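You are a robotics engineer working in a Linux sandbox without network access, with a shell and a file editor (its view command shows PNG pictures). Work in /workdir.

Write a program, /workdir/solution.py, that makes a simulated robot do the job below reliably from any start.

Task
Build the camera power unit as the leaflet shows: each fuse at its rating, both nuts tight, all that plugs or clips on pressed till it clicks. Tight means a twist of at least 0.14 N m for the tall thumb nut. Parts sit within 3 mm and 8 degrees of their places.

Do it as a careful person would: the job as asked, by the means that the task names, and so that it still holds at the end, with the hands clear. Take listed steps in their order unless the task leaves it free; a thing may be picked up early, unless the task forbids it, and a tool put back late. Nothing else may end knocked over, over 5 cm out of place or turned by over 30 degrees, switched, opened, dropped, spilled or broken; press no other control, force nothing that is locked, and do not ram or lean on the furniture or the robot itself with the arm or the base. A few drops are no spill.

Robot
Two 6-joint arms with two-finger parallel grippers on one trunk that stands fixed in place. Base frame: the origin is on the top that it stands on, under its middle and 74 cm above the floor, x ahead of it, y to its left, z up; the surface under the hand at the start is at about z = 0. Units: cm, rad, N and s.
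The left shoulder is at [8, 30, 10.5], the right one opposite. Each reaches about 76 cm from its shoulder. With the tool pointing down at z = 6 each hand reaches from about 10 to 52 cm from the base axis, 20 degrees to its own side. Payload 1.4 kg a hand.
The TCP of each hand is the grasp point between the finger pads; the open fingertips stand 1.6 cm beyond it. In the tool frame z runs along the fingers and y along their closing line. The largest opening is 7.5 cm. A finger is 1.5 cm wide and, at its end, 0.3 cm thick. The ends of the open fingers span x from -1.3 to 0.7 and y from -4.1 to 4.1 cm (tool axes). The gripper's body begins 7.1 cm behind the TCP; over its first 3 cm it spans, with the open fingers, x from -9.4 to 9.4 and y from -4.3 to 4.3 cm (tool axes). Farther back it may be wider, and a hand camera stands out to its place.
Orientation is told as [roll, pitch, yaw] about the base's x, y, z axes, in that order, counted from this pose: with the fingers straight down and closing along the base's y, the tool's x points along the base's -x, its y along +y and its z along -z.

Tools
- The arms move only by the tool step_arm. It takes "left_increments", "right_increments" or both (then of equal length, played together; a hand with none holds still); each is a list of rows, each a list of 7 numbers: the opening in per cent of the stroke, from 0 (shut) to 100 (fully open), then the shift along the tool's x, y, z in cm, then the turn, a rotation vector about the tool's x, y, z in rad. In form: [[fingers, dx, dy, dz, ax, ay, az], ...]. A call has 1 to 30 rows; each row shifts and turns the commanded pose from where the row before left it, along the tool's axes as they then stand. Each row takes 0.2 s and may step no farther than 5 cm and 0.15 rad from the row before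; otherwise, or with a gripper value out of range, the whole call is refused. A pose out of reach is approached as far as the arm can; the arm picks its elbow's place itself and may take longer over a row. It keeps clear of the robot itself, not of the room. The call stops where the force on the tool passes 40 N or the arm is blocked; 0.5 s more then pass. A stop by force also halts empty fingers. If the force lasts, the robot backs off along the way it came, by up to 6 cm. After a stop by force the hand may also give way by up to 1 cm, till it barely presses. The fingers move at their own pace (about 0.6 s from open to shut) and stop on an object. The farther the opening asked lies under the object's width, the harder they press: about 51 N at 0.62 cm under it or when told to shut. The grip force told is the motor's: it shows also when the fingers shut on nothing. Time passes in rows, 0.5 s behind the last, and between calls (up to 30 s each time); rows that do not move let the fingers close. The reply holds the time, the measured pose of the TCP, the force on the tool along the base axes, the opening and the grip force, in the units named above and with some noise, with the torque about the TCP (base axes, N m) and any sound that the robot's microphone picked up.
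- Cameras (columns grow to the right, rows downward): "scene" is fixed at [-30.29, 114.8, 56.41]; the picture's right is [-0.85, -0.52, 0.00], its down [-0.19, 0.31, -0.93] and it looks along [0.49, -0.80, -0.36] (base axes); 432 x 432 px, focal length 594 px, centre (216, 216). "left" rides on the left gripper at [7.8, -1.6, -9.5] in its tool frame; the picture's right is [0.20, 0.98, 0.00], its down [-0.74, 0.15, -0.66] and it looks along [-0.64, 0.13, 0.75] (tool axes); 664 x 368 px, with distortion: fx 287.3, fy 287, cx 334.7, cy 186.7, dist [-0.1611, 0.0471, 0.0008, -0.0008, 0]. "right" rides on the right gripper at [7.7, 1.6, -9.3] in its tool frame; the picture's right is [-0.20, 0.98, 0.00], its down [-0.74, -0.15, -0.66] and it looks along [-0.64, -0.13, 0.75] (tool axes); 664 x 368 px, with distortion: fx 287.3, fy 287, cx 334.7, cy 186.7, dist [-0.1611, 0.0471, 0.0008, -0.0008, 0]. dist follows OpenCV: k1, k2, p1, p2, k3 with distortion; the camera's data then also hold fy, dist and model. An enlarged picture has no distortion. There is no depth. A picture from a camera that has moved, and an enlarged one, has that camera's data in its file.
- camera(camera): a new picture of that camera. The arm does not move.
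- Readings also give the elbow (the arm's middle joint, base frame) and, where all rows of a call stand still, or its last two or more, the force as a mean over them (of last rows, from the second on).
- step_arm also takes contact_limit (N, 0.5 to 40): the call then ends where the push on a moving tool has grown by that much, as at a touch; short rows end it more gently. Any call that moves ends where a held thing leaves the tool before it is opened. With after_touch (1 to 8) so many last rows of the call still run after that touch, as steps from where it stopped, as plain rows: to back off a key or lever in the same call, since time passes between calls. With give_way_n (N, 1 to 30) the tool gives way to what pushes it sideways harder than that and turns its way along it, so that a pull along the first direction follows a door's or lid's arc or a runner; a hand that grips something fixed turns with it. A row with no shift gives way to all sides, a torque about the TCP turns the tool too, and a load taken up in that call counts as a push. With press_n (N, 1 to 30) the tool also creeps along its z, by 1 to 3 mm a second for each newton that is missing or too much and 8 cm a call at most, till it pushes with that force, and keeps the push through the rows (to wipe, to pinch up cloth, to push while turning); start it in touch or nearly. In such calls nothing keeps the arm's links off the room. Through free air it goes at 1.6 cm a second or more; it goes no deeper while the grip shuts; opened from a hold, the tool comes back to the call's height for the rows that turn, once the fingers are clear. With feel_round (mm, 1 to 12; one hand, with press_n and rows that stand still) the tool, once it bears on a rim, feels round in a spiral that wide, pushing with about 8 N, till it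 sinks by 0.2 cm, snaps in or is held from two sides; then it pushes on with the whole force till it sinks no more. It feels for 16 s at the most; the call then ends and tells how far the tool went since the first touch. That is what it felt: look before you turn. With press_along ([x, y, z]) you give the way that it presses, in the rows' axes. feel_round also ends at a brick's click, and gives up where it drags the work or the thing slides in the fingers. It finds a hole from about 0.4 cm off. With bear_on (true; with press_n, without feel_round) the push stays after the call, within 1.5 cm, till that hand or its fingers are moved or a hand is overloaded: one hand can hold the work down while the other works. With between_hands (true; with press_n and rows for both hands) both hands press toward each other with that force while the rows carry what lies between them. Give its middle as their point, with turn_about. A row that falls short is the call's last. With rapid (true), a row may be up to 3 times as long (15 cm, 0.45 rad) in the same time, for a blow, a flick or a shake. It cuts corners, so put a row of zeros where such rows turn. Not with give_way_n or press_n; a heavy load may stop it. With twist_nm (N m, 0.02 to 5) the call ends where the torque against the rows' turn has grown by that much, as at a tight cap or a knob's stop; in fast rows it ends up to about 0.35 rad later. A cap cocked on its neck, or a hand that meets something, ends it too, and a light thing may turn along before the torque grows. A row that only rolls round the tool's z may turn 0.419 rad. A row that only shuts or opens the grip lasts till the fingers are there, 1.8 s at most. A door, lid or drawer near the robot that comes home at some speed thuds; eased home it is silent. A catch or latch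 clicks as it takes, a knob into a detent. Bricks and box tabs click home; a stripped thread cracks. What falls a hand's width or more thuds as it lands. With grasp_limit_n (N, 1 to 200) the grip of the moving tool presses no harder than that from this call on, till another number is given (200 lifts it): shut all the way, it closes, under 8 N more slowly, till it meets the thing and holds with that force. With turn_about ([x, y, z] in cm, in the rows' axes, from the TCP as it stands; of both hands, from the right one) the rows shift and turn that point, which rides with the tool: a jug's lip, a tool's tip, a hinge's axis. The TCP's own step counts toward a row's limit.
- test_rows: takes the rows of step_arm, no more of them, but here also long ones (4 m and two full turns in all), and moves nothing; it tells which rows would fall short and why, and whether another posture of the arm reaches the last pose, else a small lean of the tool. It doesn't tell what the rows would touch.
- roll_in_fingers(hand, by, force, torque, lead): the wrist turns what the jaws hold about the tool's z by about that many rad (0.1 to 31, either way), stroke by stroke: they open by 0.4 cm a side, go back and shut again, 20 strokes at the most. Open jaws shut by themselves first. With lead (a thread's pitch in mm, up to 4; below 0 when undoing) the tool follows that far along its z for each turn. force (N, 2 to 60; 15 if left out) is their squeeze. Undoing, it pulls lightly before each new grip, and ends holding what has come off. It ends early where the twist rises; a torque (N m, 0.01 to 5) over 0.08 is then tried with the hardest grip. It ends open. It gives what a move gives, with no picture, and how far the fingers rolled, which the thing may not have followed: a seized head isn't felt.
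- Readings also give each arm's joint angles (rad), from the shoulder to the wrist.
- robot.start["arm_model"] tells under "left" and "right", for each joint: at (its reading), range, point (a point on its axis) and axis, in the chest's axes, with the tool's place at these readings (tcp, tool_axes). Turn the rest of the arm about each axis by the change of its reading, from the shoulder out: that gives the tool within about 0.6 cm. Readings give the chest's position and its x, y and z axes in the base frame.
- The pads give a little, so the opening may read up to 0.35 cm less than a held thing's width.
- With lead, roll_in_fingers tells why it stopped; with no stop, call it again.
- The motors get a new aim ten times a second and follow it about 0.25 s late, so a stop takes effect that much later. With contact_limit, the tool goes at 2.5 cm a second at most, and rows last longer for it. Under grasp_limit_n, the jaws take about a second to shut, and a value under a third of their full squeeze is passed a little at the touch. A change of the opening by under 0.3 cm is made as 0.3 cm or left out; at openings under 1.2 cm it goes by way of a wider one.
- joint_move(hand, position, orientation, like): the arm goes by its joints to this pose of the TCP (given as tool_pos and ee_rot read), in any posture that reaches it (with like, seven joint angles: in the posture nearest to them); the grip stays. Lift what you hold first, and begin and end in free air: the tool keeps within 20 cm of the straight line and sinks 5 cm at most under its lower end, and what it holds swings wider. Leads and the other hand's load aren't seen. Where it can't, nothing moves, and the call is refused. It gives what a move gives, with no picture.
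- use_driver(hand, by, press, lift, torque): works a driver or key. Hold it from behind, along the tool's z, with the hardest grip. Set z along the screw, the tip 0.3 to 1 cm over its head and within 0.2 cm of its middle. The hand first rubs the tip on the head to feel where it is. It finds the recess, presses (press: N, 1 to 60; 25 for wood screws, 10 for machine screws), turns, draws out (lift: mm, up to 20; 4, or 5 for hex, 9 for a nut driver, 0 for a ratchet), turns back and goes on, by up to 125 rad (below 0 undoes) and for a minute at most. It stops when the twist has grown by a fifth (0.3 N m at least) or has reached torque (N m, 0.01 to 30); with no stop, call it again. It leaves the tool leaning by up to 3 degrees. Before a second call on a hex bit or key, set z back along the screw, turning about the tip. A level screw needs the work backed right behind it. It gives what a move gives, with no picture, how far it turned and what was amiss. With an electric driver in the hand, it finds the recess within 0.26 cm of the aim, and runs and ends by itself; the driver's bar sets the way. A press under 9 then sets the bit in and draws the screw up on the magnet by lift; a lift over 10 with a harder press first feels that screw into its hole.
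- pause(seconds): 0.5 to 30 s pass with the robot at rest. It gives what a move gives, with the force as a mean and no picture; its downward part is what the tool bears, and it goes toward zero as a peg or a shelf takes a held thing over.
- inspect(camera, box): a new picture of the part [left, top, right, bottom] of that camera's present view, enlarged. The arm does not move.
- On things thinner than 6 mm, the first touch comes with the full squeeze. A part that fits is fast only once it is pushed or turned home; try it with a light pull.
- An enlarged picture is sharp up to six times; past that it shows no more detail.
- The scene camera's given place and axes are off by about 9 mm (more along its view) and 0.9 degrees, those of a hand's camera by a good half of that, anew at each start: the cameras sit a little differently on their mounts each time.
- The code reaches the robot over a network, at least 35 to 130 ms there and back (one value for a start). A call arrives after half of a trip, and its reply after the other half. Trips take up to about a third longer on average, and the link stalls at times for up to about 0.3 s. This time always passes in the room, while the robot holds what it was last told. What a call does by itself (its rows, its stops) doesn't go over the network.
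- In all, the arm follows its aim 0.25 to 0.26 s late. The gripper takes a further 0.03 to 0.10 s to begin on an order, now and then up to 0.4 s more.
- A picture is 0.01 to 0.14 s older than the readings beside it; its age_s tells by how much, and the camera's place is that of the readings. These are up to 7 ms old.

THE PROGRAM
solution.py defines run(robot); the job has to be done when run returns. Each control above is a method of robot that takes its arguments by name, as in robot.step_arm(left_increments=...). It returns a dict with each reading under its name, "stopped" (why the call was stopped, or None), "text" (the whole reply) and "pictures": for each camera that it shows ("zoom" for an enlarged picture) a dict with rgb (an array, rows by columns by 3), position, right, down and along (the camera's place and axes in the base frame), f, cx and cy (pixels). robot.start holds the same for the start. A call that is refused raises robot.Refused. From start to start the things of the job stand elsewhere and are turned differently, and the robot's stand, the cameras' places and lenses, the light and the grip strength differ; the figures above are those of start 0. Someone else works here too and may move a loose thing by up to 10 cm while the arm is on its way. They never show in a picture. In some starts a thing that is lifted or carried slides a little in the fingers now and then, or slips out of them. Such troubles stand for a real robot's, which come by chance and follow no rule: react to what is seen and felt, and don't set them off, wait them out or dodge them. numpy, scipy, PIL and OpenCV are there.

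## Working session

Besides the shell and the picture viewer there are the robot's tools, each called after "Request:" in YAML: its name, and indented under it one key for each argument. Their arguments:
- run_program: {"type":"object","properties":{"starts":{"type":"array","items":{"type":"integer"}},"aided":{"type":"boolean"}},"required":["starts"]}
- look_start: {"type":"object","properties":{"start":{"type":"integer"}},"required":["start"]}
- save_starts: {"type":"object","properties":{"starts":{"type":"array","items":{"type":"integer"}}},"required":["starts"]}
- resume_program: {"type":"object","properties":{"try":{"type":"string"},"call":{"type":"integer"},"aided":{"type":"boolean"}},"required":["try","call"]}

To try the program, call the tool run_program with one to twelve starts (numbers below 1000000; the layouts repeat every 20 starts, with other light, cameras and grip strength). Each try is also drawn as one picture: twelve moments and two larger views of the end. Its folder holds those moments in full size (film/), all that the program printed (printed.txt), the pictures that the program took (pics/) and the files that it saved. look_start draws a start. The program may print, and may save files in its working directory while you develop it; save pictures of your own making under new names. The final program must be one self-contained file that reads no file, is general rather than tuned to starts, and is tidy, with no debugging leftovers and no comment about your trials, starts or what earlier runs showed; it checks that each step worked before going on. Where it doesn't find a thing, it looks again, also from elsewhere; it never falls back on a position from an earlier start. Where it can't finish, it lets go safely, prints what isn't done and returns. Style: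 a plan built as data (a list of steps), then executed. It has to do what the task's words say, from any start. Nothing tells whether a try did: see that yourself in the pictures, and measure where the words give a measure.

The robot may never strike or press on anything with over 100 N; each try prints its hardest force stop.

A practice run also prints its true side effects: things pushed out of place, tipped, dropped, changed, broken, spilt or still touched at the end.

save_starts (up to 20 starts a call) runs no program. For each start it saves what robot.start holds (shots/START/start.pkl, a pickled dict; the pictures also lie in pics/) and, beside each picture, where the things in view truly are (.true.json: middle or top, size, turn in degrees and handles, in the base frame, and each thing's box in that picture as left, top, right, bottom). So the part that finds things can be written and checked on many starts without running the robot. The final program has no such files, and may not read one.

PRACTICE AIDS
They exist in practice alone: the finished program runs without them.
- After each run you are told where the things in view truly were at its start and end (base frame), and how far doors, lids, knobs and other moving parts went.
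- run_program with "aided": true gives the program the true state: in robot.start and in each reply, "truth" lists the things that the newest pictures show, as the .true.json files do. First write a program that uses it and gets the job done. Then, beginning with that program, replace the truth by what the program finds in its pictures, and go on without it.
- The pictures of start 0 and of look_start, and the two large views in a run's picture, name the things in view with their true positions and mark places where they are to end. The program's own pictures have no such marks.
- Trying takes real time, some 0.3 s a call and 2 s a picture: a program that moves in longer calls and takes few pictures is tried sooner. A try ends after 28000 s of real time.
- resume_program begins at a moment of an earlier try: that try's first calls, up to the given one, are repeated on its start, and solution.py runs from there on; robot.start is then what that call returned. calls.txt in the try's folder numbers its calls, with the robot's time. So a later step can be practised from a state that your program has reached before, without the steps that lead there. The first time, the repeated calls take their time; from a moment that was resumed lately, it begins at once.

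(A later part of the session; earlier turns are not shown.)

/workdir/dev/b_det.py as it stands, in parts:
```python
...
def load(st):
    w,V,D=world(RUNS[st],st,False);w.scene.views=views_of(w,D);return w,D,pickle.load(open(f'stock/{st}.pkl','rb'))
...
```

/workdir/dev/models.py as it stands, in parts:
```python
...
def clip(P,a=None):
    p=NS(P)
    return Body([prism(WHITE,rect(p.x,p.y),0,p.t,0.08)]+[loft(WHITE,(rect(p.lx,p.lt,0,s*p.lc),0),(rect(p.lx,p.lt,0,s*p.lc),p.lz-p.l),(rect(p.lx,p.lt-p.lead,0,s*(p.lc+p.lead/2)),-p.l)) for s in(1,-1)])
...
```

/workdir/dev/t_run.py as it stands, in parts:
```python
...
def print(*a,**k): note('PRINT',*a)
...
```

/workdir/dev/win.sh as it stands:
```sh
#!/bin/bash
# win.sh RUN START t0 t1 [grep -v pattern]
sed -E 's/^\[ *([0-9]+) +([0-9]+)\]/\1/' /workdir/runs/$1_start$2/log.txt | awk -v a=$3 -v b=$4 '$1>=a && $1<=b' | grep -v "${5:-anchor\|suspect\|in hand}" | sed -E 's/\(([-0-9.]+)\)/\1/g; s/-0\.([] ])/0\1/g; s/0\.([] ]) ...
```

```bash
cd /workdir; cat src/h_grasp.py
```

```text
# ======================================================================== grasps, and chains of them

HANDOVER_COST, HANDOVER_ROOM = 3.0, 0.4
HOVER, NUT_WIDTH, STROKE_STEP, TO_CAMERA = 2.5, 2.2, math.pi / 24, unit([7.8, 0, -10.5])
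PAD = np.array([(x, 0, z) for z in np.arange(-1.1, 1.6, 0.09) for x in np.arange(-2.5, 1, 0.09)
                if np.interp(z, (-1.16, 1.6), (-2.5, -0.53)) < x < np.interp(z, (-1.16, 1.6), (0.9, 0.7))])


class Grasps:
    """The ways to hold a kind of part: tool poses in its frame, each with its width and a cost for a poor hold."""

    def __init__(self, kind):
        found = [self.on_faces(kind, *grip) for grip in kind.grips]
        self.tools, self.widths, self.costs = (np.concatenate(x) for x in zip(*found))
        self.costs += 8 * np.maximum(self.tools[:, 2, :3] @ TO_CAMERA - 0.85, 0) * (kind.fastening == "thread")

    @staticmethod
    def on_faces(kind, low, high, axis):
        centre, half, closing = (low + high) / 2, (high - low) / 2, np.eye(3)[axis]
        tools = []
        for sign, bearing in itertools.product((1, -1), np.arange(48) * math.pi / 24):
            z = rot(closing * bearing) @ np.roll(closing, 1)
            turn = np.c_[np.cross(sign * closing, z), sign * closing, z]
            wide, _, deep = half @ np.abs(turn)
            aside = np.linspace(-0.7, 0.7, 5) * min(wide, 1.2) if wide < 4 else np.linspace(-4.5, 4.5, 7)
            aside = np.r_[aside, -wide - 0.25, wide + 0.1] if wide < 1.2 and axis < 2 else aside
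            depths = np.arange(0.35, min(2 * deep + 0.3, 3.4), 0.11 + 0.06 * min(deep, 3)) - deep
            tools += [pose(turn, centre + turn @ (x, 0, depth - 1.6)) for x in aside for depth in depths]
        tools, width = np.array(tools), 2 * half[axis]
        touch = np.vstack([(np.abs(carried(some, PAD) - centre) <= half).all(2) for some in np.array_split(tools, 40)])
        moments = np.vstack([some @ np.c_[PAD, (PAD ** 2).sum(1)] for some in np.array_split(touch, 40)]) / (touch.sum(1)[:, None] + 1e-6)
        radius = np.sqrt(np.maximum(moments[:, 3] - (moments[:, :3] ** 2).sum(1), 0))
        middle = (tools[:, :3, :3] @ moments[:, :3, None])[..., 0] + tools[:, :3, 3]
        lever = np.linalg.norm((middle - kind.body.middle * Z)[:, :2], axis=1)
        costs = 0.35 / np.maximum(radius, 0.05) + 0.5 * lever / (0.5 + kind.body.radius / 2)
        keep = radius > 0.17
        hand_at_work = np.vstack([hand_points(width + 0.6), Body(finger_pieces(width + 0.6, FINGER[:2])).outline(0.2)])
        for i in np.array_split(np.flatnonzero(keep), keep.sum() // 60 + 1):
            keep[i] = kind.body.clearance(carried(tools[i], hand_at_work).reshape(-1, 3), 0.3).reshape(len(i), -1).min(1) > 0.15
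        return tools[keep], np.full(keep.sum(), width), costs[keep]


grasps = functools.lru_cache(None)(Grasps)


def open_gap(width, room):
    """How far the fingers stand apart round a part: with little (0), enough (1) or ample (2) room."""
    return min(width + (0.6, 1.1, 2.0)[room], STROKE)


def way_out(tools):
    """The steepest direction in which the open fingers slide off a part."""
    closing = tools[..., :3, 1]
    return unit(Z - closing * closing[..., 2:])


def fitting(relief, tools, points, levels):
    """For each of many tool poses, whether these points of the hand keep clear."""
    tools, points, fits = np.float32(tools), np.float32(points), np.ones(len(tools), bool)
    for share in (slice(0, None, 16), slice(2, None, 4), slice(None)):
        for some in np.array_split(np.flatnonzero(fits), fits.sum() * len(points[share]) // 60000 + 1):
            fits[some] = relief.clear(carried(tools[some], points[share]), levels[share])
    return fits


def strain(arm, tools, widths, relief, taking, rise, watched=None):
    """A cost for each tool pose at a part: high where the arm or the hand has little room, or its camera a poor view of
    the watched place; infinite where it cannot be."""
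    costs, steep = np.full(len(tools), np.inf), tools[:, 2, :3] @ TO_CAMERA
    i = np.flatnonzero((tools[:, 2, 2] < -0.3) & (np.abs(tools[:, 2, 1]) < 0.75))
    for width in np.unique(widths[i]):
        some = i[widths[i] == width]
        some = some[fitting(relief, tools[some], hand_points(open_gap(width, False))[::12], HAND_LEVELS[::12])]
        over = tools[some].copy()
        over[:, :3, 3] += rise * way_out(over)
        q = arm.linkage.joints(np.array([tools[some], over]))
        spare = np.minimum(q - arm.low, arm.high - q).min((0, 2))
        some, q, spare = some[spare > 0.05], q[0, spare > 0.05], spare[spare > 0.05]
        fits = fitting(relief, tools[some], hand_points(open_gap(width, False)), HAND_LEVELS)
        fits[fits] = relief.clear(carried(tools[some[fits]], hand_points(width)[HAND_LEVELS < 2]), 0)
        some, spare, (cameras, joints) = some[fits], spare[fits], arm.linkage.shape(q[fits])
        cost = 0.05 / spare + 0.5 * (1 + tools[some, 2, 2]) + 1.5 * np.maximum(0.45 - steep[some], 0)
        if watched is not None:
            cost += 3.0 * ~relief.in_sight(cameras[:, :3, 3] + taking * HOVER * Z, watched)
        fits = relief.clear(arm.link_points(joints), -1) & arm.clear_of_itself(cameras, joints)
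        some = some[fits]
        costs[some] = cost[fits]
        for more, cramped in enumerate((0.85, 0.24, 0.12)):
            fits = fitting(relief, tools[some], hand_points(open_gap(width, taking)), HAND_LEVELS + more)
            costs[some[~fits]] += cramped
            some = some[fits]
    return costs


class Stop:
    """A pose where a part is taken or let go, with the cost of each grasp there for each arm.

    From a pose that is tipped about an axis, the part falls onto the stop that is given as then.
    """

    def __init__(self, arms, part, at, taking=True, sunk=False, risk=0.0, then=None, axis=None):
        kind, ways = part.kind, grasps(part.kind)
        self.at, self.choices, self.sunk, self.risk, self.then, self.costs, self.turns = at, at @ kind.alike, sunk, risk, then or self, {}, {}
        tools, widths = (self.choices[:, None] @ ways.tools).reshape(-1, 4, 4), np.tile(ways.widths, len(kind.alike))
        some = np.flatnonzero(np.abs(tools[:, :3, 1] @ axis) > 0.9) if then else slice(None)
        relief, watched = arms[0].scene.relief(part), apply(at, part.body.middle)
        watched[2] = max(relief.height(watched, 4) + 0.2, watched[2] * taking)
        for arm in arms:
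            costs = np.full((len(kind.alike), len(ways.tools)), np.inf)
            costs.ravel()[some] = strain(arm, tools[some], widths[some], relief, taking, max(HOVER, sunk * kind.entry + 1), watched)
            self.costs[arm], self.turns[arm] = costs.min(0), costs.argmin(0)

    def pose(self, arm, grasp):
        return self.choices[self.turns[arm][grasp]]

    def tipped(self, part):
        """The stops at which the part stands on one of its edges and falls onto this one."""
        corners = apply(self.at, part.body.corners)
        for axis in (sign * axis for axis in self.at[:3, :3].T for sign in (1, -1) if abs(axis[2]) < 0.1):
            turn = spin(axis * min(0.4, 0.6 * math.atan2(np.ptp(corners @ np.cross(axis, Z)), np.ptp(corners[:, 2]))))
            edge = corners[apply(turn, corners)[:, 2].argmin()]
            yield Stop(list(self.costs), part, shift(edge) @ turn @ shift(-edge) @ self.at, False, risk=0.8, then=self, axis=axis)


class Hold:
    """One leg of a part's way: the arm, the part's pose in its hand, the poses where it takes it and lets it go, and how it then falls."""

    def __init__(self, arm, part, grasp, start, goal, sunk=False, falls=EYE):
        ways = grasps(part.kind)
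        self.arm, self.part, self.start, self.goal, self.sunk, self.falls = arm, part, start, goal, sunk, falls
        self.at, self.width, self.support = inv(ways.tools[grasp]), ways.widths[grasp], 0.0
        self.similar = np.einsum("kij,ij->k", ways.tools[:, :3, :3], ways.tools[grasp, :3, :3]) > 2.85


def awkwardness(arm, places):
    """How far places are from the distance at which an arm works best."""
    return np.abs(np.linalg.norm((places - arm.linkage.foot[:3, 3])[:, :2], axis=1) - 27)


def spots(arms, part, near):
    """Free, flat places to put a part down on its way: one for each arm and one for both."""
    relief, reach = arms[0].scene.relief(part), part.body.radius + 0.7
    grid = np.stack(np.meshgrid(np.arange(-19, 15.0), np.arange(-34, 35.0), [0.0]), -1).reshape(-1, 3)
    around = np.array([r * spin(Z * a)[:3, 0] for r in np.arange(0, reach + 0.3, 0.3) for a in np.arange(24) * math.pi / 12])
    heights = relief.height(grid[:, None] + around)
    grid[:, 2] = heights[:, 0]
    grid = grid[(np.ptp(heights, axis=1) < 0.05) & (grid[:, 2] < BOARD_TOP + 0.1)]
    clutter = sum(np.minimum(relief.height(grid, level) - grid[:, 2], 5) for level in (-2, -1))
    off = [awkwardness(arm, grid) for arm in arms]
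    return [grid[np.argmin(clutter + 0.3 * o + 0.04 * np.linalg.norm(grid - near, axis=1))] for o in (*off, np.max(off, 0))]


def lying_poses(part, place, yaws):
    """The poses in which a part lies steadily at a place."""
    turns = (yaws @ part.kind.rests[:part.kind.steady, None]).reshape(-1, 3, 3)
    found = [pose(turn, place) @ shift(-part.body.middle) for turn in turns]
    return [shift(Z * (place[2] - apply(at, part.body.corners)[:, 2].min())) @ at for at in found]


def lying_stops(arms, part):
    yaws = YAWS[::3] if len(part.kind.alike) == 1 else YAWS[:18:3]
    return [Stop(near, part, at) for place, near in zip(spots(arms, part, part.middle), ([arms[0]], [arms[1]], arms))
            for at in lying_poses(part, place, yaws)]


def plan_holds(arms, part, seat):
    """The cheapest chain of holds that brings a part from where it lies to its seat; empty if there is none."""
    ways = grasps(part.kind)
    first, last = Stop(arms, part, part.at), Stop(arms, part, seat, taking=False, sunk=True)
    if not any(np.isfinite(costs).any() for costs in first.costs.values()):
        return []
    chains = {first: (0.0, [])}

    def extend(stops):
        """Add one more hold to the chains; gives the cost of the best one that ends in the seat."""
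        for arm in arms:
            known = [stop for stop in chains if arm in stop.costs and stop is not last]
            table = np.array([chains[stop][0] + stop.costs[arm] for stop in known])
            taken = table.min(0) + ways.costs + part.shunned + 1
            for stop in (stop for stop in stops + [last] if arm in stop.costs):
                total = taken + stop.costs[arm] + stop.risk
                grasp = total.argmin()
                if total[grasp] < chains.get(stop.then, (np.inf,))[0]:
                    source = known[table[:, grasp].argmin()]
                    hold = Hold(arm, part, grasp, source.pose(arm, grasp), stop.pose(arm, grasp), stop.sunk, stop.then.at @ inv(stop.at))
                    chains[stop.then] = total[grasp], chains[source][1] + [hold]
        return chains.get(last, (np.inf,))[0]

    one_hold = 1.3 + ways.costs.min()
    if extend([]) > 2 * one_hold + 0.3:
        lying = lying_stops(arms, part)
        stops = lying + [Stop(arms, part, at, sunk=True, risk=0.8) for at in arms[0].scene.vacant_holders(part)]
        if min(extend(stops) for _ in range(4)) > 3 * one_hold + 2:
            stops += [tipped for stop in lying[::2] for tipped in stop.tipped(part)]
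            for _ in range(4):
                extend(stops)
    note("plan", part.name, last in chains and (round(chains[last][0], 2), [(h.arm.side[0], h.sunk, *(round(float((p @ inv(h.at))[2, :3] @ TO_CAMERA), 2) for p in (h.start, h.goal))) for h in chains[last][1]]))
    best = chains.get(last, (np.inf, []))
    if best[0] > 2 * one_hold + HANDOVER_COST:
        best = min(best, plan_handover(arms, part, first, last), key=lambda plan: plan[0])
        note("   with handover", round(best[0], 2), len(best[1]))
    return best[1]


def grasp_pairs(part, give_costs, take_costs):
    """Pairs of grasps that leave each other room, and the taker a view of the part; each after its cost."""
    ways = grasps(part.kind)
    give, take = (np.argsort(costs + RANDOM.uniform(0, 4, len(costs)))[:min(np.isfinite(costs).sum(), most)]
                  for costs, most in ((give_costs, 150), (take_costs, 200)))
    takers = [np.array([apply(ways.tools[b], hand_points(ways.widths[b] + more)[HAND_OUTLINE]) for b in take]) for more in (0, 1.1)]
    for a in give if len(take) else ():
        undo, room = inv(ways.tools[a]), np.full(len(take), 1.0)
        for taker_open, taker_back, giver_open, giver_back in ((0, 0, 0, 0), (1, 0, 0, 0), (1, 1.5, 0, 0), (1, 3.5, 0, 0),
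                                                               (0, 0, 0.6, 0), (0, 0, 0.6, 1.5), (0, 0, 0.6, 3.5)):
            fits, giver = room > HANDOVER_ROOM, hand(round(ways.widths[a] + giver_open, 1))
            placed = apply(undo, takers[taker_open][fits] - taker_back * ways.tools[take[fits], None, :3, 2]) + giver_back * Z
            room[fits] = np.minimum(room[fits], giver.clearance(placed.reshape(-1, 3), 1.0).reshape(placed.shape[:2]).min(1))
        costs = give_costs[a] + take_costs[take] + np.where(room > HANDOVER_ROOM, 4 * (1 - room), np.inf)
        giver = hand(round(ways.widths[a], 1))
        for k in np.argsort(costs)[:min((room > HANDOVER_ROOM).sum(), 4)]:
            eye = apply(undo @ ways.tools[take[k]], 12 * TO_CAMERA - 4 * Z)
            rays = apply(undo, part.kind.points) - eye
            hidden = np.mean(giver.cast(eye, unit(rays))[0] < np.linalg.norm(rays, axis=1))
            yield costs[k] + 4 * hidden ** 2, a, take[k]


def plan_handover(arms, part, first, last):
    """Two holds that meet in the air, and their cost."""
    ways, relief = grasps(part.kind), arms[0].scene.relief(part)
    pairs = [(*pair, giver, taker) for giver, taker in itertools.permutations(arms)
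             for pair in grasp_pairs(part, first.costs[giver] + ways.costs + part.shunned, last.costs[taker] + ways.costs)]
    for cost, a, b, giver, taker in sorted(pairs, key=lambda pair: pair[0])[:60]:
        meetings = poses(Rotation.random(4000, RANDOM).as_matrix(), RANDOM.uniform((-16, -22, 10), (2, 22, 20), (4000, 3)))
        tools = [(arm, meetings @ ways.tools[grasp] @ shift(-back * Z)) for arm, grasp in ((giver, a), (taker, b)) for back in (0, 5)]
        q = [arm.linkage.joints(tool) for arm, tool in tools]
        spare = np.min([np.minimum(some - arm.low, arm.high - some).min(1) for (arm, _), some in zip(tools, q)], 0)
        beside = np.clip(np.maximum(CHASSIS.low - meetings[:, :3, 3], meetings[:, :3, 3] - CHASSIS.high)[:, :2].max(1), 0, 6)
        merits = np.minimum(spare, 0.4) + 0.03 * beside + 0.15 * np.min([tool[:, 2, :3] @ TO_CAMERA for _, tool in tools], 0) - 9 * (spare < 0.2)
        for i in np.argsort(-merits)[:min((spare > 0.2).sum(), 20)]:
            links = [arm.link_points(arm.linkage.shape(some[i, None])[1])[0] for (arm, _), some in zip(tools, q)]
            points = np.vstack([apply(tool[i], hand_points(4)) for _, tool in tools])
            if points[:, 2].min() > 9 and relief.clear(points - 2 * Z, -2) and relief.clear(np.vstack(links), -1) \
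                    and all(arm.clear_of_itself(*arm.linkage.shape(some[i, None]))[0] for (arm, _), some in zip(tools, q)) \
                    and np.linalg.norm(links[0][:, None] - links[2], axis=2).min() > 16:
                return cost + HANDOVER_COST, [Hold(giver, part, a, first.pose(giver, a), meetings[i], None),
                                              Hold(taker, part, b, meetings[i], last.pose(taker, b), True)]
    return np.inf, []


def plan_shove(arms, part):
    """The arm, the pose of its shut fingers and their way, to shove a part to where it has more room."""
    scene, points, lengths = arms[0].scene, apply(part.at, part.kind.points), np.arange(0, 5.1, 0.25)
    under, over, shoves = scene.relief(part), scene.relief(), []
    for heading in YAWS[:, :, 0]:
        moved = points + lengths[:, None, None] * heading
        ground = under.height(moved)
        bump = np.maximum(ground - moved[..., 2], 0).max(1)
        clutter = np.mean([np.minimum(under.height(moved, level) - ground.min(1, keepdims=True), 2) for level in (5, 6, 7)], (0, 2))
        clutter += 0.02 * lengths + 9 * (np.maximum.accumulate(bump) > bump[0] + 0.06) + 9 * (lengths < 1)
        clutter += 0.06 * np.min([awkwardness(arm, moved.mean(1)) for arm in arms], 0)
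        behind = part.middle + heading * (((points - part.middle) @ heading).min() - 0.55)
        behind[2] = max(under.height(behind, 4) + 0.1, points[:, 2].min()) + 0.1
        if behind[2] < points[:, 2].max() - 0.25 and clutter.min() < 9:
            shoves.append((clutter.min() + RANDOM.uniform(0, 0.1 * part.misses), behind, heading, lengths[clutter.argmin()] + 0.3))
    for cost, tip, heading, length in sorted(shoves, key=lambda shove: shove[0]):
        facing = [rot(Z * (math.atan2(heading[1], heading[0]) + yaw)) for yaw in np.arange(-9, 9) * math.pi / 9 if abs(math.cos(yaw)) < 0.6]
        turns = np.array([turn @ rot(Y * lean) @ rot(X * cant) @ TOOL_DOWN
                          for turn in facing for lean in (0, -0.25, 0.25, -0.5, 0.5) for cant in (0, -0.3, 0.3)])
        tools = poses(turns, tip + Z * 0.6 * np.abs(turns[:, 2, :1]) - turns @ FINGERTIP)
        stages = [(over, 0.3 * Z)] + [(under, share * length * heading + 0.2 * Z) for share in (0.3, 0.65, 1)]
        costs = {arm: sum(strain(arm, shift(by) @ tools, np.full(len(tools), -0.5), relief, False, HOVER) for relief, by in stages)
                 + 8 * np.abs(turns[:, 2, 0]) for arm in arms}
        arm = min(costs, key=lambda arm: costs[arm].min())
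        if np.isfinite(costs[arm].min()):
            note("shove", part.name, part.middle, round(cost, 2), heading * length, arm.side)
            return arm, tools[costs[arm].argmin()], heading * length
    raise Trouble("there is no room to grip it or to shove it")


def plan_stroke(arms, part, seat):
    """The arm and the tool poses of the longest clockwise turn about a nut in its seat."""
    yaws, strokes = np.array([spin(-Z * k * STROKE_STEP) for k in range(48)]), []
    for arm, lean in itertools.product(arms, np.arange(-5, 6) * 0.13):
        turn = rot(Y * lean) @ TOOL_DOWN
        tip = Z * (part.body.high[2] - 0.8 + 0.55 * abs(lean)) + 0.25 * turn[:, 2] * (1, 1, 0)
        tools = seat @ yaws @ pose(turn, tip - turn @ FINGERTIP)
        fits = np.isfinite(strain(arm, tools, np.full(48, NUT_WIDTH + 0.6), arm.scene.relief(part), True, HOVER))
        runs = np.array([np.argmin(np.r_[np.roll(fits, -k), False]) for k in range(48)])
        count = min(runs.max(), 26)
        strokes.append((count - 8 * abs(lean), arm, np.roll(tools, -runs.argmax() - (runs.max() - count) // 2, 0)[:count]))
    _, arm, tools = max(strokes, key=lambda stroke: stroke[0])
    if len(tools) < 6:
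        raise Trouble("there is no room to turn it")
    return arm, tools
```

```bash
cd /workdir/dev; W=170 ./win.sh 028 222 381 403 'suspect' ; echo; W=150 ./win.sh 028 222 457 9999 'anchor\|suspect\|TRIAL\|line up\|in hand\|bear '; echo;  W=150 ./win.sh 028 243 503 9999 'anchor\|suspect\|TRIAL\|line up\|in hand\|bear '; cat show.py; rm -f ../v/*.png; python3 show.py 28 222 390 394 404 408
```

```text
381 gripped 1.54 1.64 51.8
382 in hand terminal block .61 522 [-.17 .01 -.03] [0 0 .01] gap 1.54
387 anchor right .56 1193 [ .07 -.08 -.02 0 0 0]
387 in hand terminal block .49 520 [ .01 .01 0] [-.01 .01 0] gap 1.54
394 anchor left .5 665 [-.18 .09 .02 0 0 0]
394 sight terminal block .42 625 [ 0 -.03 .01] [0 -.01 .02]
400 at part [-.04 .03 .08 0 0 0] over
401 gripped .0 1.64 39.9
403 PRINT terminal block: the grip missed it

457 gripped 1.54 1.64 52.1
469 sight terminal block .48 781 [ .03 .06 -.08] [-.01 .01 .02]
475 at part [ .12 -.07 .09 .01 0 0] over
476 gripped 1.51 1.64 52.5
637 stands at [-.07 .02 .2 .02 0 .03] miss .03 sight [-.86 -.11 .49] rest .15
638 pushed 9 0 [-.05 .01 .14] [ .01 -.01 0] [-.3, .4, 9.4]
640 said left heard: snap
640 pushed 16 0 [ .04 .14 -.01] [ .01 -.01 0] [-.7, 1.4, 14.8]
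643 sight terminal block .39 710 [-.14 -.02 .02] [-.01 .02 -.03]
643 left at [-.07 0 .03 0 .01 -.02] seated True
643 FAILED terminal block limit
648 DONE stock:fuse guard cpu 101 MB 498

503 pushed 30 0 [-.05 .02 .05] [-.01 .01 .02] [.6, -.9, 19.8]
507 pushed 30 .05 [-.05 .04 -.08] [.01 .01 .01] [-1.3, -1.4, 19.2]
508 pushed 31 0 [-.05 .03 -.09] [0 .01 .01] [-.3, -.8, 20.2]
511 pushed 31 .04 [-.05 .03 -.18] [0 0 .01] [-.3, -2.2, 20.7]
514 OFF hand [.63 .09 .12] tilt 1
514 stands at [-.13 .01 .06 0 .03 .01] miss .01 sight [-.91 .1 .4] rest .15
519 sight terminal block .36 642 [-.11 .13 -.04] [0 0 0]
519 OFF sight [ .75 .37 -.04] tilt 0
519 left at [-.36 .17 .01 0 .03 .01] seated True
519 OK terminal block 0 569
524 DONE cpu 83 MB 439
from tools import *
run=int(sys.argv[1]);st=sys.argv[2];T=[float(x) for x in sys.argv[3:]]
V,D=loadviews(run,st)
K={p.name:p.body for p in all_parts()}
V=[min(V,key=lambda v:abs(v.time-t)) for t in T]
ims=[]
for v in V:
    im=draw(v,[(K[v.name],v.part_at)]+[(CHASSIS,EYE)]*(v.tag!='examine'),count=1200)
    h,w=im.shape[:2];ims.append(im[:,max(0,w//2-220):w//2+220])
sheet(ims,cols=3,labels=[f'{v.time:.0f} {v.tag} {v.name}' for v in V],scale=0.9)
```

View /workdir/v/a.png

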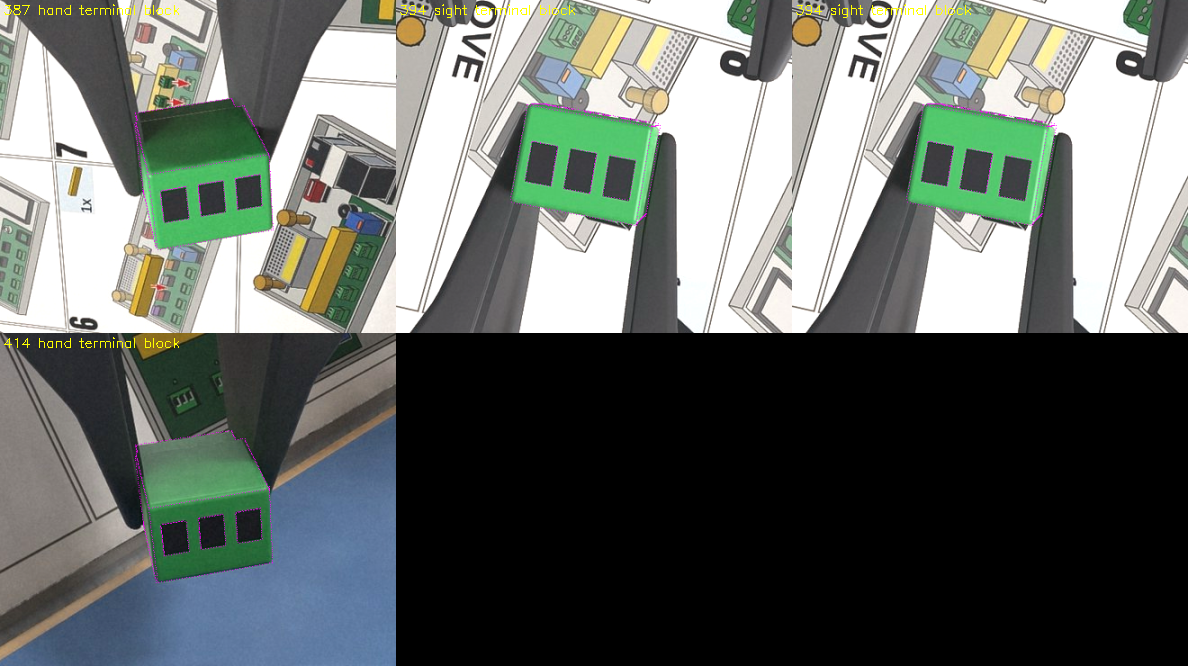

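```bash
cd /workdir; awk '$0 ~ /39[0-9]\.|40[0-4]\./' runs/028_start222/calls.txt | cut -c1-200 | head -40; head -5 runs/028_start222/calls.txt | cut -c1-300
```

```text
263 394.2 s step_arm
264 394.2 s camera
265 394.4 s inspect
266 395.5 s step_arm
267 396.2 s step_arm
268 397.0 s step_arm
269 397.7 s step_arm
270 398.5 s step_arm
271 399.2 s step_arm
272 400.0 s step_arm
273 400.9 s step_arm
274 401.8 s step_arm
275 402.8 s step_arm
1 2.9 s step_arm
2 3.0 s camera
3 7.5 s step_arm
4 7.6 s camera
5 11.3 s step_arm
```

```bash
cd /workdir; ls runs/028_start243/ runs/028_start243/film | head -40; cat runs/028_start243/printed.txt | cut -c1-200| head; cat src/c_bench.py | head -70
```

```text
runs/028_start243/:
calls.txt
film
film.png
log.txt
pics
printed.txt
rec.pkl
solution.py
views.pkl

runs/028_start243/film:
00_0s.png
01_24s.png
02_49s.png
03_69s.png
04_92s.png
05_148s.png
06_185s.png
07_229s.png
08_287s.png
09_337s.png
10_437s.png
11_524s.png
[ 350 1234] FAILED 3 A fuse limit
[ 524 1809] DONE cpu 83 MB 439
# ======================================================================== the bench
# Everything is given in the frame of the chassis: under its middle, on the table, x away from the robot.

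BLACK, DARK, STEEL, WHITE = (80, 80, 85), (85, 85, 90), (225, 225, 228), (245, 245, 245)
GREEN, PCB_GREEN, BOARD_BLUE, WOOD = (82, 192, 104), (57, 115, 77), (88, 118, 160), (185, 150, 117)
TABLE_GREY, SHIRT = (215, 215, 215), (200, 105, 60)
BOARD_TOP, FLOOR_TOP, PCB_TOP, WALL_TOP = 0.9, 1.5, 2.1, 3.3
FUSE_X, TERMINAL_X, ROW_Y = -2.0, -5.8, (10.2, 6.8, 3.4, 0.0)
STUDS, STUD_TOP = ((5.8, 10.8), (5.8, 0.6)), 2.7
HOLDER_Y = (18.5, 23.0, 27.5, 32.0)


def socket(colour, x, y, outer, inner, z0, z1, lead=0.09):
    return walls(colour, rect(*outer, x, y), rect(*inner, x, y), z0, z1, lead)


def stud(x, y, radius, z0, z1):
    foot, tip = ring(radius, x, y, 12), ring(radius - 0.08, x, y, 12)
    return loft((200, 200, 205), (foot, z0), (foot, z1 - 0.12), (tip, z1))


def chassis_pieces():
    pieces = [prism(STEEL, outline, BOARD_TOP, WALL_TOP - 0.01, 0.06) for side in (1, -1)
              for outline in (rect(0.395, 25.99, side * 8.3), rect(16.99, 0.395, 0, side * 12.8))]
    pieces += [prism(STEEL, rect(16.2, 25.2), BOARD_TOP, FLOOR_TOP),
               prism(PCB_GREEN, rect(8.39, 17.61, -3.795, 3.3), FLOOR_TOP, PCB_TOP + 0.01)]
    for y in ROW_Y:
        pieces += socket(BLACK, FUSE_X, y, (0.807, 2.147), (0.2, 1.545), PCB_TOP, 3.293)
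        pieces += socket(GREEN, TERMINAL_X, y, (1.267, 1.989), (0.86, 1.58), PCB_TOP, 3.0)
    pieces += socket(BLACK, -5.5, -3.8, (2.884, 2.286), (2.28, 1.68), PCB_TOP, 2.897)
    pieces += socket(BLACK, 5.0, -4.0, (1.485, 2.483), (0.88, 1.88), FLOOR_TOP, 2.393)
    pieces += socket(BLACK, 0.0, -9.4, (10.633, 5.232), (9.86, 4.46), FLOOR_TOP, 2.495)
    pieces += walls(WHITE, ring(0.806, -1.4, -3.8, 14), ring(0.434, -1.4, -3.8, 14), PCB_TOP, 2.895, 0.09)
    return pieces + [stud(x, y, 0.247, FLOOR_TOP, STUD_TOP) for x, y in STUDS]


def board_pieces():
    """The job board under the chassis, with the holders for the parts."""
    pieces = [prism(WOOD, rect(26.97, 71.98, 2.5), 0, BOARD_TOP, 0.1),
              prism(BOARD_BLUE, rect(26.18, 71.19, 2.5), 0.8, BOARD_TOP + 0.02)]
    holders = [(x, y, size, top) for y in HOLDER_Y
               for x, size, top in ((-0.5, (1.246, 2.593), 1.635), (-6.5, (1.909, 2.626), 1.793))]
    holders += [(-1, -18.5, (3.338, 2.728), 1.585), (-1, -25, (1.925, 1.925), 1.695), (-1, -31.5, (1.922, 2.921), 1.695)]
    for x, y, size, top in holders:
        pieces += socket(BLACK, x, y, size, np.subtract(size, 1.01), BOARD_TOP, top, 0.001)
    return pieces + [stud(x, 17, 0.215, BOARD_TOP, 2.1) for x in (6.5, 12.5)]


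CHASSIS, BENCH = Body(chassis_pieces()), Body(chassis_pieces() + board_pieces())
TABLE = Body([prism(TABLE_GREY, rect(75, 110, -8, 0), -3, 0)])
TRUNK = Body([prism(DARK, ring(7, n=12), 0, 60)] + [piece for y in (30, -30) for piece in (
    prism(DARK, rect(9, 22.5, 5.8, y), 0, 1), prism(DARK, ring(5.2, 6, y, 8), 0, 14))])
SHIRT_FOOT = np.array([(-13, -4), (-12, -7), (-6.5, -11), (-0.5, -12), (9.5, -11.5), (12.5, 7), (-1.5, 12), (-10.5, 6)])
SCENERY = Body([loft(WHITE, (rect(17, 43, 26.5, 0), 0), (rect(6, 43, 30, 0), 27)), prism(WHITE, rect(8, 130, 34), 0, 30),
                loft(SHIRT, *((size * SHIRT_FOOT + (9.5, 51), z) for size, z in ((0.9, 0), (0.85, 6), (0.7, 14.3))))])


# ======================================================================== the hand
# In the tool frame; gap is the distance between the pads.


# height, back, front, inner face, outer face at the back and at the front
FINGER = ((1.6, -0.53, 0.7, 0.04, 0.33, 0.33), (-1.16, -2.5, 0.9, 0.04, 0.3, 0.69), (-4.5, -4.9, 1.0, 0.26, 0.6, 2.0),
          (-5.6, -9.6, 1.0, 0.3, 2.6, 2.5), (-6.9, -9.6, 1.0, 0.3, 2.6, 2.6))
FINGERTIP = np.array([0.08, 0, 1.6])
PALM = [prism(DARK, rect(10.2, 8.6, -4.3), -9.2, -6.6), prism(DARK, ring(2.9, -4.4, 0, 8), -19.5, -9.2),
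        prism(DARK, rect(2.2, 4, -8), -11.6, -9.2)]
CAMERA_MOUNT = [loft(DARK, (rect(0.8, 6, 8.4), -12.6), (rect(3.4, 6, 8.4), -10.8), (rect(0.8, 6, 8.4), -9.1)),
                prism(DARK, rect(9, 3, 3), -12.6, -10.6)]
```

```bash
cd /workdir; cat src/d_vision.py | sed -n 60,201p
```

```text
def likeness(seen, expected):
    """How well a colour in the picture agrees with the model's, from 0 to 1."""
    a, b = seen.sum(-1, keepdims=True) + 45, expected.sum(-1, keepdims=True) + 45
    hue = (((seen + 15) / a - (expected + 15) / b) ** 2).sum(-1)
    return np.exp(-hue / (2 * 0.11 ** 2) - np.log(a / b)[..., 0] ** 2 / (2 * 0.6 ** 2))


class Edges:
    """Points on the edges of a body that a view should show, with the colours on their two sides."""

    def __init__(self, view, body, at, scene, count):
        eye = apply(inv(at), view.eye)
        facing = body.sides[..., :3] @ eye + body.sides[..., 3] > 0
        outline = facing[:, 0] != facing[:, 1]
        edge = np.flatnonzero(outline | (facing[:, 0] & (body.bend < 0.85)))
        a, b = body.ends[edge, 0], body.ends[edge, 1]
        length = np.linalg.norm(b - a, axis=1)
        pixel = max(norm(np.clip(eye, body.low, body.high) - eye), 3) / view.f
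        self.finest = float(np.clip(0.016 / pixel, 1, 3))
        for _ in range(2):
            run = np.cumsum(length)
            marks = np.arange(1.5 * pixel, run[-1], max(3 * pixel, run[-1] / (30 * count)))
            k = np.searchsorted(run, marks)
            share = 1 - (run[k] - marks) / length[k]
            points = a[k] + (b - a)[k] * share[:, None]
            pixels = view.project(apply(at, points))
            keep = np.flatnonzero(view.holds(pixels))
            if len(keep) == 0:
                break
            length = length * np.isin(np.arange(len(length)), k[keep]) + 1e-9
        keep = keep[::max(1, round(len(keep) / (3 * count)))]
        k, share, points, pixels = k[keep], share[keep], points[keep], pixels[keep]
        along = view.project(apply(at, points + 0.01 * unit(b - a)[k])) - pixels
        across = unit(along) @ [[0, 1], [-1, 0]]
        rays = view.rays(np.vstack([pixels, pixels - 2 * across, pixels + 2 * across]))
        reach, normal, colour, which = (x.reshape(3, len(k), *x.shape[1:])
                                        for x in cast([(body, at), *scene], view.eye, rays))
        distance = np.linalg.norm(points - eye, axis=1)
        reach = np.minimum(reach, 1e3)
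        sides = np.stack([shaded(colour[1], normal[1]), shaded(colour[2], normal[2])], 1)
        differ = (np.abs(colour[1] - colour[2]).sum(1) > 20) | ((normal[1] * normal[2]).sum(1) < 0.85)
        covered = ((which[1:] > 0) & (reach[1:] < distance - 0.3)).any(0)
        keep = (reach[0] > distance - 0.03) & differ & ~covered & (which[1:] == 0).any(0)
        self.view, self.edge, self.share = view, edge[k][keep], share[keep]
        corner = body.sides[self.edge, :, :3].sum(1)
        bulge = unit(np.cross((b - a)[k], points - eye)[keep])
        bulge = np.where(outline[self.edge, None], bulge * np.sign((bulge * corner).sum(1, keepdims=True)), unit(corner))
        self.points = points[keep] + body.rounding[self.edge, None] * (bulge - corner / (1 + body.bend[self.edge, None]))
        self.pixels, self.across = view.project(apply(at, self.points)), across[keep]
        self.sides, self.known = sides[keep], ((which[1:] >= 0) & (colour[1:] != BRASS).any(2)).T[keep]
        local = inv(view.at) @ at
        p = apply(local, self.points)
        self.gradient = np.c_[self.across, -(self.across * p[:, :2]).sum(1) / p[:, 2]] * view.f / p[:, 2:] @ local[:3, :3]
        self.jacobian = np.c_[self.gradient, np.cross(self.points, self.gradient)]

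    def search(self, pace):
        """Rate the places across each edge point, pace pixels apart; gives the ratings and the exact places."""
        steps = np.arange(-SEARCH - 2, SEARCH + 3) * pace
        line = self.pixels[:, None] + steps[:, None] * self.across[:, None]
        along = (self.across @ [[0, 1], [-1, 0]])[:, None] * pace
        seen = self.view.colours(np.vstack([line - along, line, line + along]), 0.5 * pace)
        seen = seen.reshape(3, len(line), len(steps), 3).mean(0)
        slope = np.linalg.norm(seen[:, 2:] - seen[:, :-2], axis=2)
        before, after = seen[:, :-4], seen[:, 4:]
        low, mid, high = slope[:, :-2], slope[:, 1:-1], slope[:, 2:]
        contrast = mid / (30 + np.linalg.norm(before + after, axis=2) / 2)
        rating = (mid >= low) * (mid > high) * contrast ** 2 / (contrast ** 2 + 0.07 ** 2)
        for side, colour in enumerate((before, after)):
            rating *= np.where(self.known[:, side, None], 0.05 + 0.95 * likeness(colour, self.sides[:, side, None]), 0.85)
        change = self.sides[:, 1] - self.sides[:, 0]
        sure = self.known.all(1) & (np.linalg.norm(change, axis=1) > 0.2 * np.linalg.norm(self.sides, axis=2).max(1))
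        agree = (unit(after - before) * unit(change)[:, None]).sum(2)
        rating *= np.where(sure[:, None], np.clip(0.55 + 0.6 * agree, 0.05, 1), 0.8)
        rating *= self.view.holds(line[:, 2:-2])
        exact = np.clip((high - low) / np.maximum(2 * (2 * mid - low - high), 1e-6), -0.5, 0.5)
        return rating, (steps[2:-2] + exact * pace)


class Fit:
    """A pose found in pictures: how well it is supported (0 to 1), by how many points, and its covariance."""

    def __init__(self, at, support=0.0, count=0, spread=None):
        self.at, self.support, self.count, self.spread = at, support, count, spread


def best_step(jacobian, rating, pace, spread, offset):
    """Search the steps that the spread allows for the one that lays most edge points on edges."""
    thin = slice(None, None, max(1, len(rating) // 200))
    jacobian, rating = jacobian[thin] / pace[thin, None], rating[thin].astype(np.float32)
    mean, cov, information = -offset, spread, np.linalg.inv(spread)
    rows = np.arange(len(rating))[:, None]
    for width in (1.6, 1.3, 1.0, 0.8):
        kernel = np.exp(-np.arange(-4, 5) ** 2 / (2 * width ** 2))
        padded = np.pad(rating, ((0, 0), (5, 5)))
        soft = np.max([np.roll(padded, k - 4, 1) * w for k, w in enumerate(kernel)], 0)
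        steps = mean + RANDOM.standard_normal((900, 6)) @ np.linalg.cholesky(cov).T
        steps[0] = mean
        place = np.clip(np.rint(jacobian @ steps.T) + SEARCH + 5, 0, soft.shape[1] - 1).astype(int)
        merit = soft[rows, place].mean(0) - 0.003 * (((steps + offset) @ information) * (steps + offset)).sum(1)
        best = steps[np.argsort(-merit)[:40]]
        mean, cov = best[:4].mean(0), np.cov(best.T) * 0.7 + cov * 0.02
    return mean


def fit(views, body, at, spread, scene=(), count=300):
    """Refine the pose of a body until its edges lie on those in the views; spread is the covariance of at."""
    first, information, cov, result = at, np.linalg.inv(spread), spread, Fit(at)
    for attempt in range(5):
        groups = [g for g in (Edges(v, body, at, [*scene, *v.own], count) for v in views) if len(g.points) > 5]
        if not groups:
            return Fit(first)
        paces = [np.clip(2.5 * np.sqrt(((g.jacobian @ cov) * g.jacobian).sum(1).mean()) / SEARCH, g.finest, 8) for g in groups]
        rating, place = (np.vstack(x) for x in zip(*(g.search(p) for g, p in zip(groups, paces))))
        jacobian = np.vstack([g.jacobian for g in groups])
        pace = np.concatenate([np.full(len(g.points), p) for g, p in zip(groups, paces)])
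        offset = step_between(first, at)
        step = best_step(jacobian, rating, pace, spread, offset) if attempt == 0 else np.zeros(6)
        for width in (2.0, 1.5, 1.2, 0.9, 0.7, 0.6):
            miss = place - (jacobian @ step)[:, None]
            near = rating * np.exp(-miss ** 2 / (2 * (width * pace[:, None]) ** 2))
            total = near.sum(1)
            weight = total / (total + 0.15) / pace ** 2 * min(1, 100 / len(pace))
            normal = (jacobian.T * weight) @ jacobian + information
            pull = jacobian.T @ (weight * (near * miss).sum(1) / (total + 1e-9))
            step = step + np.linalg.solve(normal, pull - information @ (offset + step))
        at, cov = nudged(at, step), np.linalg.inv(normal) * 9
        support = (rating * np.exp(-miss ** 2 / (2 * pace[:, None] ** 2))).max(1).mean()
        result = Fit(at, support, len(pace), cov / 9)
        if paces == [g.finest for g in groups] and np.abs(jacobian @ step / pace).mean() < 0.7:
            break
    return result


def spread_of(at, along, about, centre=(0, 0, 0), axes=np.eye(3)):
    """Covariance of a pose that is unsure by so much along the given axes and about a point of the body."""
    turn = at[:3, :3].T @ axes
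    m = np.zeros((6, 6))
    m[:3, :3], m[3:, 3:] = turn * along, turn * about
    m[:3, 3:] = np.cross(centre, m[3:, 3:].T).T
    return m @ m.T
```

```bash
cd /workdir/dev; W=170 ./win.sh 028 243 470 500 'suspect' | tail -32; rm -f ../v/*.png; python3 show.py 28 243 470 486 493 497 514 519; python3 - <<'E'
import json,glob
f=sorted(glob.glob('/workdir/shots/*/pics/*scene*.true.json'))[0]
d=json.load(open(f))
for t in (d if isinstance(d,list) else d.get('things',d)):
    if 'chass' in t['name'] or 'board' in t['name'] or 'unit' in t['name']: print(t)
E
```

```text
472 TRIAL 3 1 [-.17 .25] [-.13 .27 1.16] [-.15 .29 .82] [-.03 .61 .83] [ .27 .48 .81 -.36 .55 .78]
475 in hand terminal block .33 605 [0 .01 0] [-.01 -.01 0] gap 1.54
475 line up .53 [-.05 -.04 .01] [-.01 -.04 .01 .01 0 .01]
476 in hand terminal block .29 609 [ 0 0 -.01] [ 0 0 0] gap 1.54
476 line up .48 [-.02 -.02 -.05] [ .05 -.03 -.05 -.01 -.01 0]
478 in hand terminal block .26 585 [ .01 0 0] [0 .01 0] gap 1.54
483 said right heard: snap
483 in hand terminal block .29 415 [0 .01 0] [-.01 0 0] gap 1.54
486 TRIAL 4 2 [ .02 -.2] [ .07 -.23 1.] [ .01 -.1 .71] [-.06 .01 .03] [-.02 -.01 0 -.22 .14 .03]
488 stuck
489 in hand terminal block .29 471 [0 .02 .01] [-.01 -.01 0] gap 1.54
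489 line up .47 [-.29 .02 -1.48] [-.11 .02 -1.54 0 .02 0]
491 in hand terminal block .31 457 [-.01 .01 0] [-.01 -.01 0] gap 1.54
491 line up .44 [-.32 0 -.99] [-.11 .02 -.98 0 .02 .01]
493 in hand terminal block .18 595 [.08 0 .01] [0 .07 .01] gap 1.54
493 OFF hand [ .38 -.06 .06] tilt 4
493 line up .08 [-.51 -.28 -.12] [-.46 -.26 -.09 0 .02 0]
495 in hand terminal block .18 599 [ .09 .01 0] [-.01 .08 .01] gap 1.54
495 OFF hand [ .42 -.01 .13] tilt 4
495 line up .08 [-.46 -.31 -.13] [-.4 -.32 -.13 -.01 .02 0]
497 bear .07 0 .0 -> [-.67 -.29 .05 -.01 .02 .01] [-1.9, -1.8, -2.0]
497 in hand terminal block .27 484 [.01 .01 .01] [-.01 0 .01] gap 1.54
497 OFF hand [.38 .04 .03] tilt 1
497 stands at [-.44 -.17 .22 0 .03 .01] miss .24 sight [-.9 .1 .43] rest .15
498 pushed 9 0 [-.07 .01 .04] [0 .02 .01] [.8, 1.3, -.8]
500 pushed 16 0 [-.05 .01 .05] [0 .01 .01] [-.2, -.9, 6.3]
```

View /workdir/v/a.png

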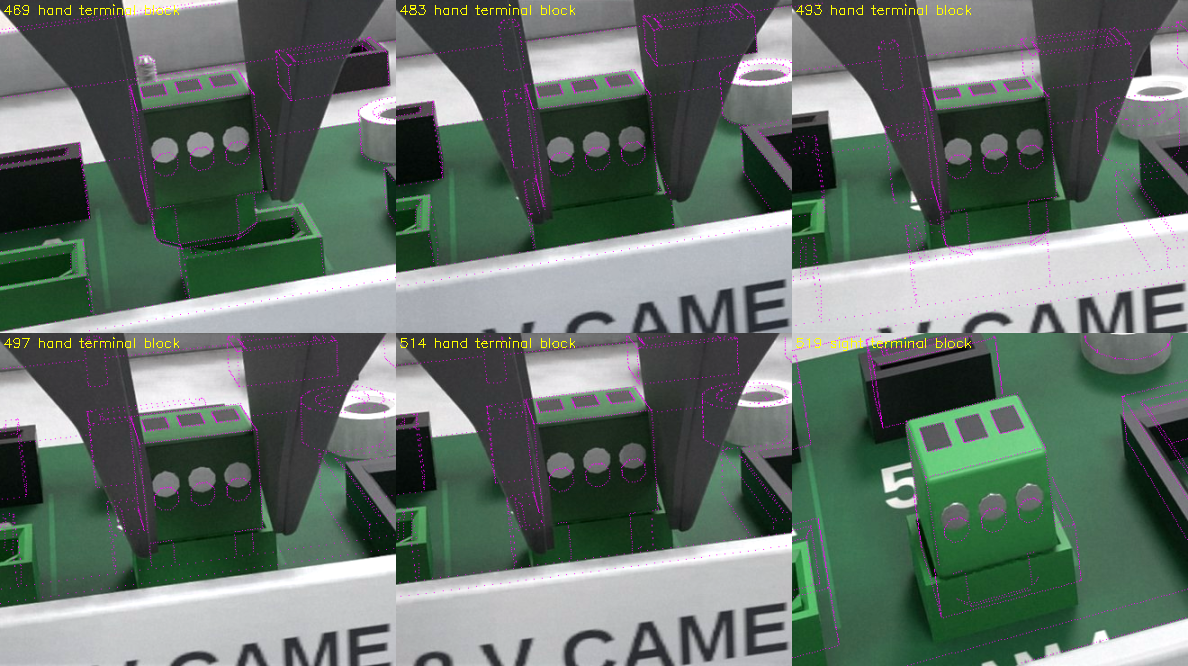

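```bash
cd /workdir; python3 - <<'E'
import json,glob
f=sorted(glob.glob('/workdir/shots/*/*scene*.true.json')+glob.glob('/workdir/shots/*/pics/*scene*.true.json'))[0]
d=json.load(open(f))
for t in (d if isinstance(d,list) else d.get('things',d)):
    print({k:v for k,v in t.items() if k!='box'})
E
python3 - <<'E'
from PIL import Image
a=[Image.open(f'/workdir/runs/028_start243/film/{n}.png') for n in('09_337s','11_524s')]
print(a[0].size)
w,h=a[0].size
s=Image.new('RGB',(2*w,h));s.paste(a[0],(0,0));s.paste(a[1],(w,0));s.save('/workdir/v/b.png')
E
```

```text
{'name': 'supply module', 'centre': [46.3, 36.8, 2.3], 'size': [11.9, 5.1, 2.8], 'yaw': 122.0, 'tilt': 0, 'foot_top_z': [0.9, 3.7]}
{'name': 'standby block battery', 'centre': [45.5, -12.0, 3.5], 'size': [4.3, 9.7, 5.2], 'yaw': -90.0, 'tilt': 0, 'foot_top_z': [0.9, 6.1]}
{'name': 'purple blade fuse', 'centre': [36.0, 31.0, 1.9], 'size': [1.9, 0.6, 1.9], 'yaw': -90.0, 'tilt': 0, 'foot_top_z': [1.0, 2.9]}
{'name': 'terminal block', 'centre': [20.1, 19.7, 0.6], 'size': [1.6, 1.2, 2.3], 'yaw': -124.0, 'tilt': 90, 'foot_top_z': [0.0, 1.3]}
{'name': 'red blade fuse', 'centre': [32.3, 50.0, 0.3], 'size': [1.9, 0.6, 1.9], 'yaw': -19.0, 'tilt': 88, 'foot_top_z': [0.0, 0.6]}
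{'name': 'terminal block', 'centre': [24.3, 16.5, 1.2], 'size': [1.6, 1.2, 2.3], 'yaw': -94.0, 'tilt': 180, 'foot_top_z': [0.0, 2.3]}
{'name': 'grey blade fuse', 'centre': [34.1, 24.6, 1.2], 'size': [1.9, 0.6, 1.9], 'yaw': -95.0, 'tilt': 88, 'foot_top_z': [0.9, 1.5]}
{'name': 'terminal block', 'centre': [20.6, 32.9, 0.6], 'size': [1.6, 1.2, 2.3], 'yaw': -81.0, 'tilt': 90, 'foot_top_z': [0.0, 1.3]}
{'name': 'orange blade fuse', 'centre': [33.4, 38.0, 1.2], 'size': [1.9, 0.6, 1.9], 'yaw': 143.0, 'tilt': 88, 'foot_top_z': [0.9, 1.5]}
{'name': 'terminal block', 'centre': [30.0, 26.5, 2.2], 'size': [1.6, 1.2, 2.3], 'yaw': -90.0, 'tilt': 0, 'foot_top_z': [1.0, 3.3]}
{'name': 'fuse guard', 'centre': [31.0, -14.4, 1.6], 'size': [13.0, 1.5, 2.9], 'yaw': -90.0, 'tilt': 90, 'foot_top_z': [0.9, 2.4]}
{'name': 'plug-in relay', 'centre': [49.5, 3.3, 2.0], 'size': [2.2, 2.8, 4.0], 'yaw': -52.0, 'tilt': 90, 'foot_top_z': [0.9, 3.1]}
{'name': 'round buzzer', 'centre': [42.8, -22.7, 1.9], 'size': [2.1, 2.1, 2.0], 'yaw': 136.0, 'tilt': 0, 'foot_top_z': [0.9, 2.9]}
{'name': 'tamper contact', 'centre': [28.6, -27.0, 1.5], 'size': [2.8, 1.2, 2.3], 'yaw': 114.0, 'tilt': 90, 'foot_top_z': [0.9, 2.1]}
{'name': 'tall thumb nut', 'centre': [48.8, 21.6, 1.8], 'size': [2.2, 2.2, 3.9], 'yaw': -82.0, 'tilt': 80, 'foot_top_z': [0.4, 3.3]}
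{'name': 'tall thumb nut', 'centre': [43.0, 25.0, 2.9], 'size': [2.2, 2.2, 3.9], 'yaw': -90.0, 'tilt': 0, 'foot_top_z': [0.9, 4.8]}
(640, 400)
```

View /workdir/v/b.png

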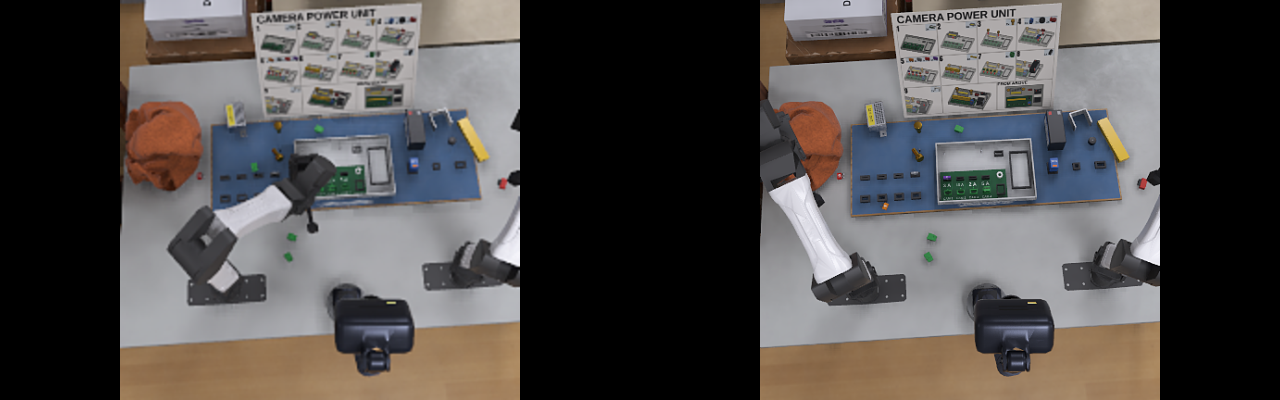

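```bash
cd /workdir; python3 - <<'E'
from PIL import Image
import glob,numpy as np
rows=[]
for st in (243,222,254,245):
    fs=sorted(glob.glob(f'runs/028_start{st}/film/*.png'))
    a=[np.array(Image.open(f).convert('RGB')).astype(int) for f in (fs[0],fs[-1])]
    c=[x[110:230,260:430] for x in a]
    rows.append(np.hstack(c+[np.abs(c[0]-c[1])*2]).clip(0,255))
Image.fromarray(np.vstack(rows).astype('u1')).resize((510*2,480*2),Image.LANCZOS).save('v/b.png')
E
```

```text
(no output)
```

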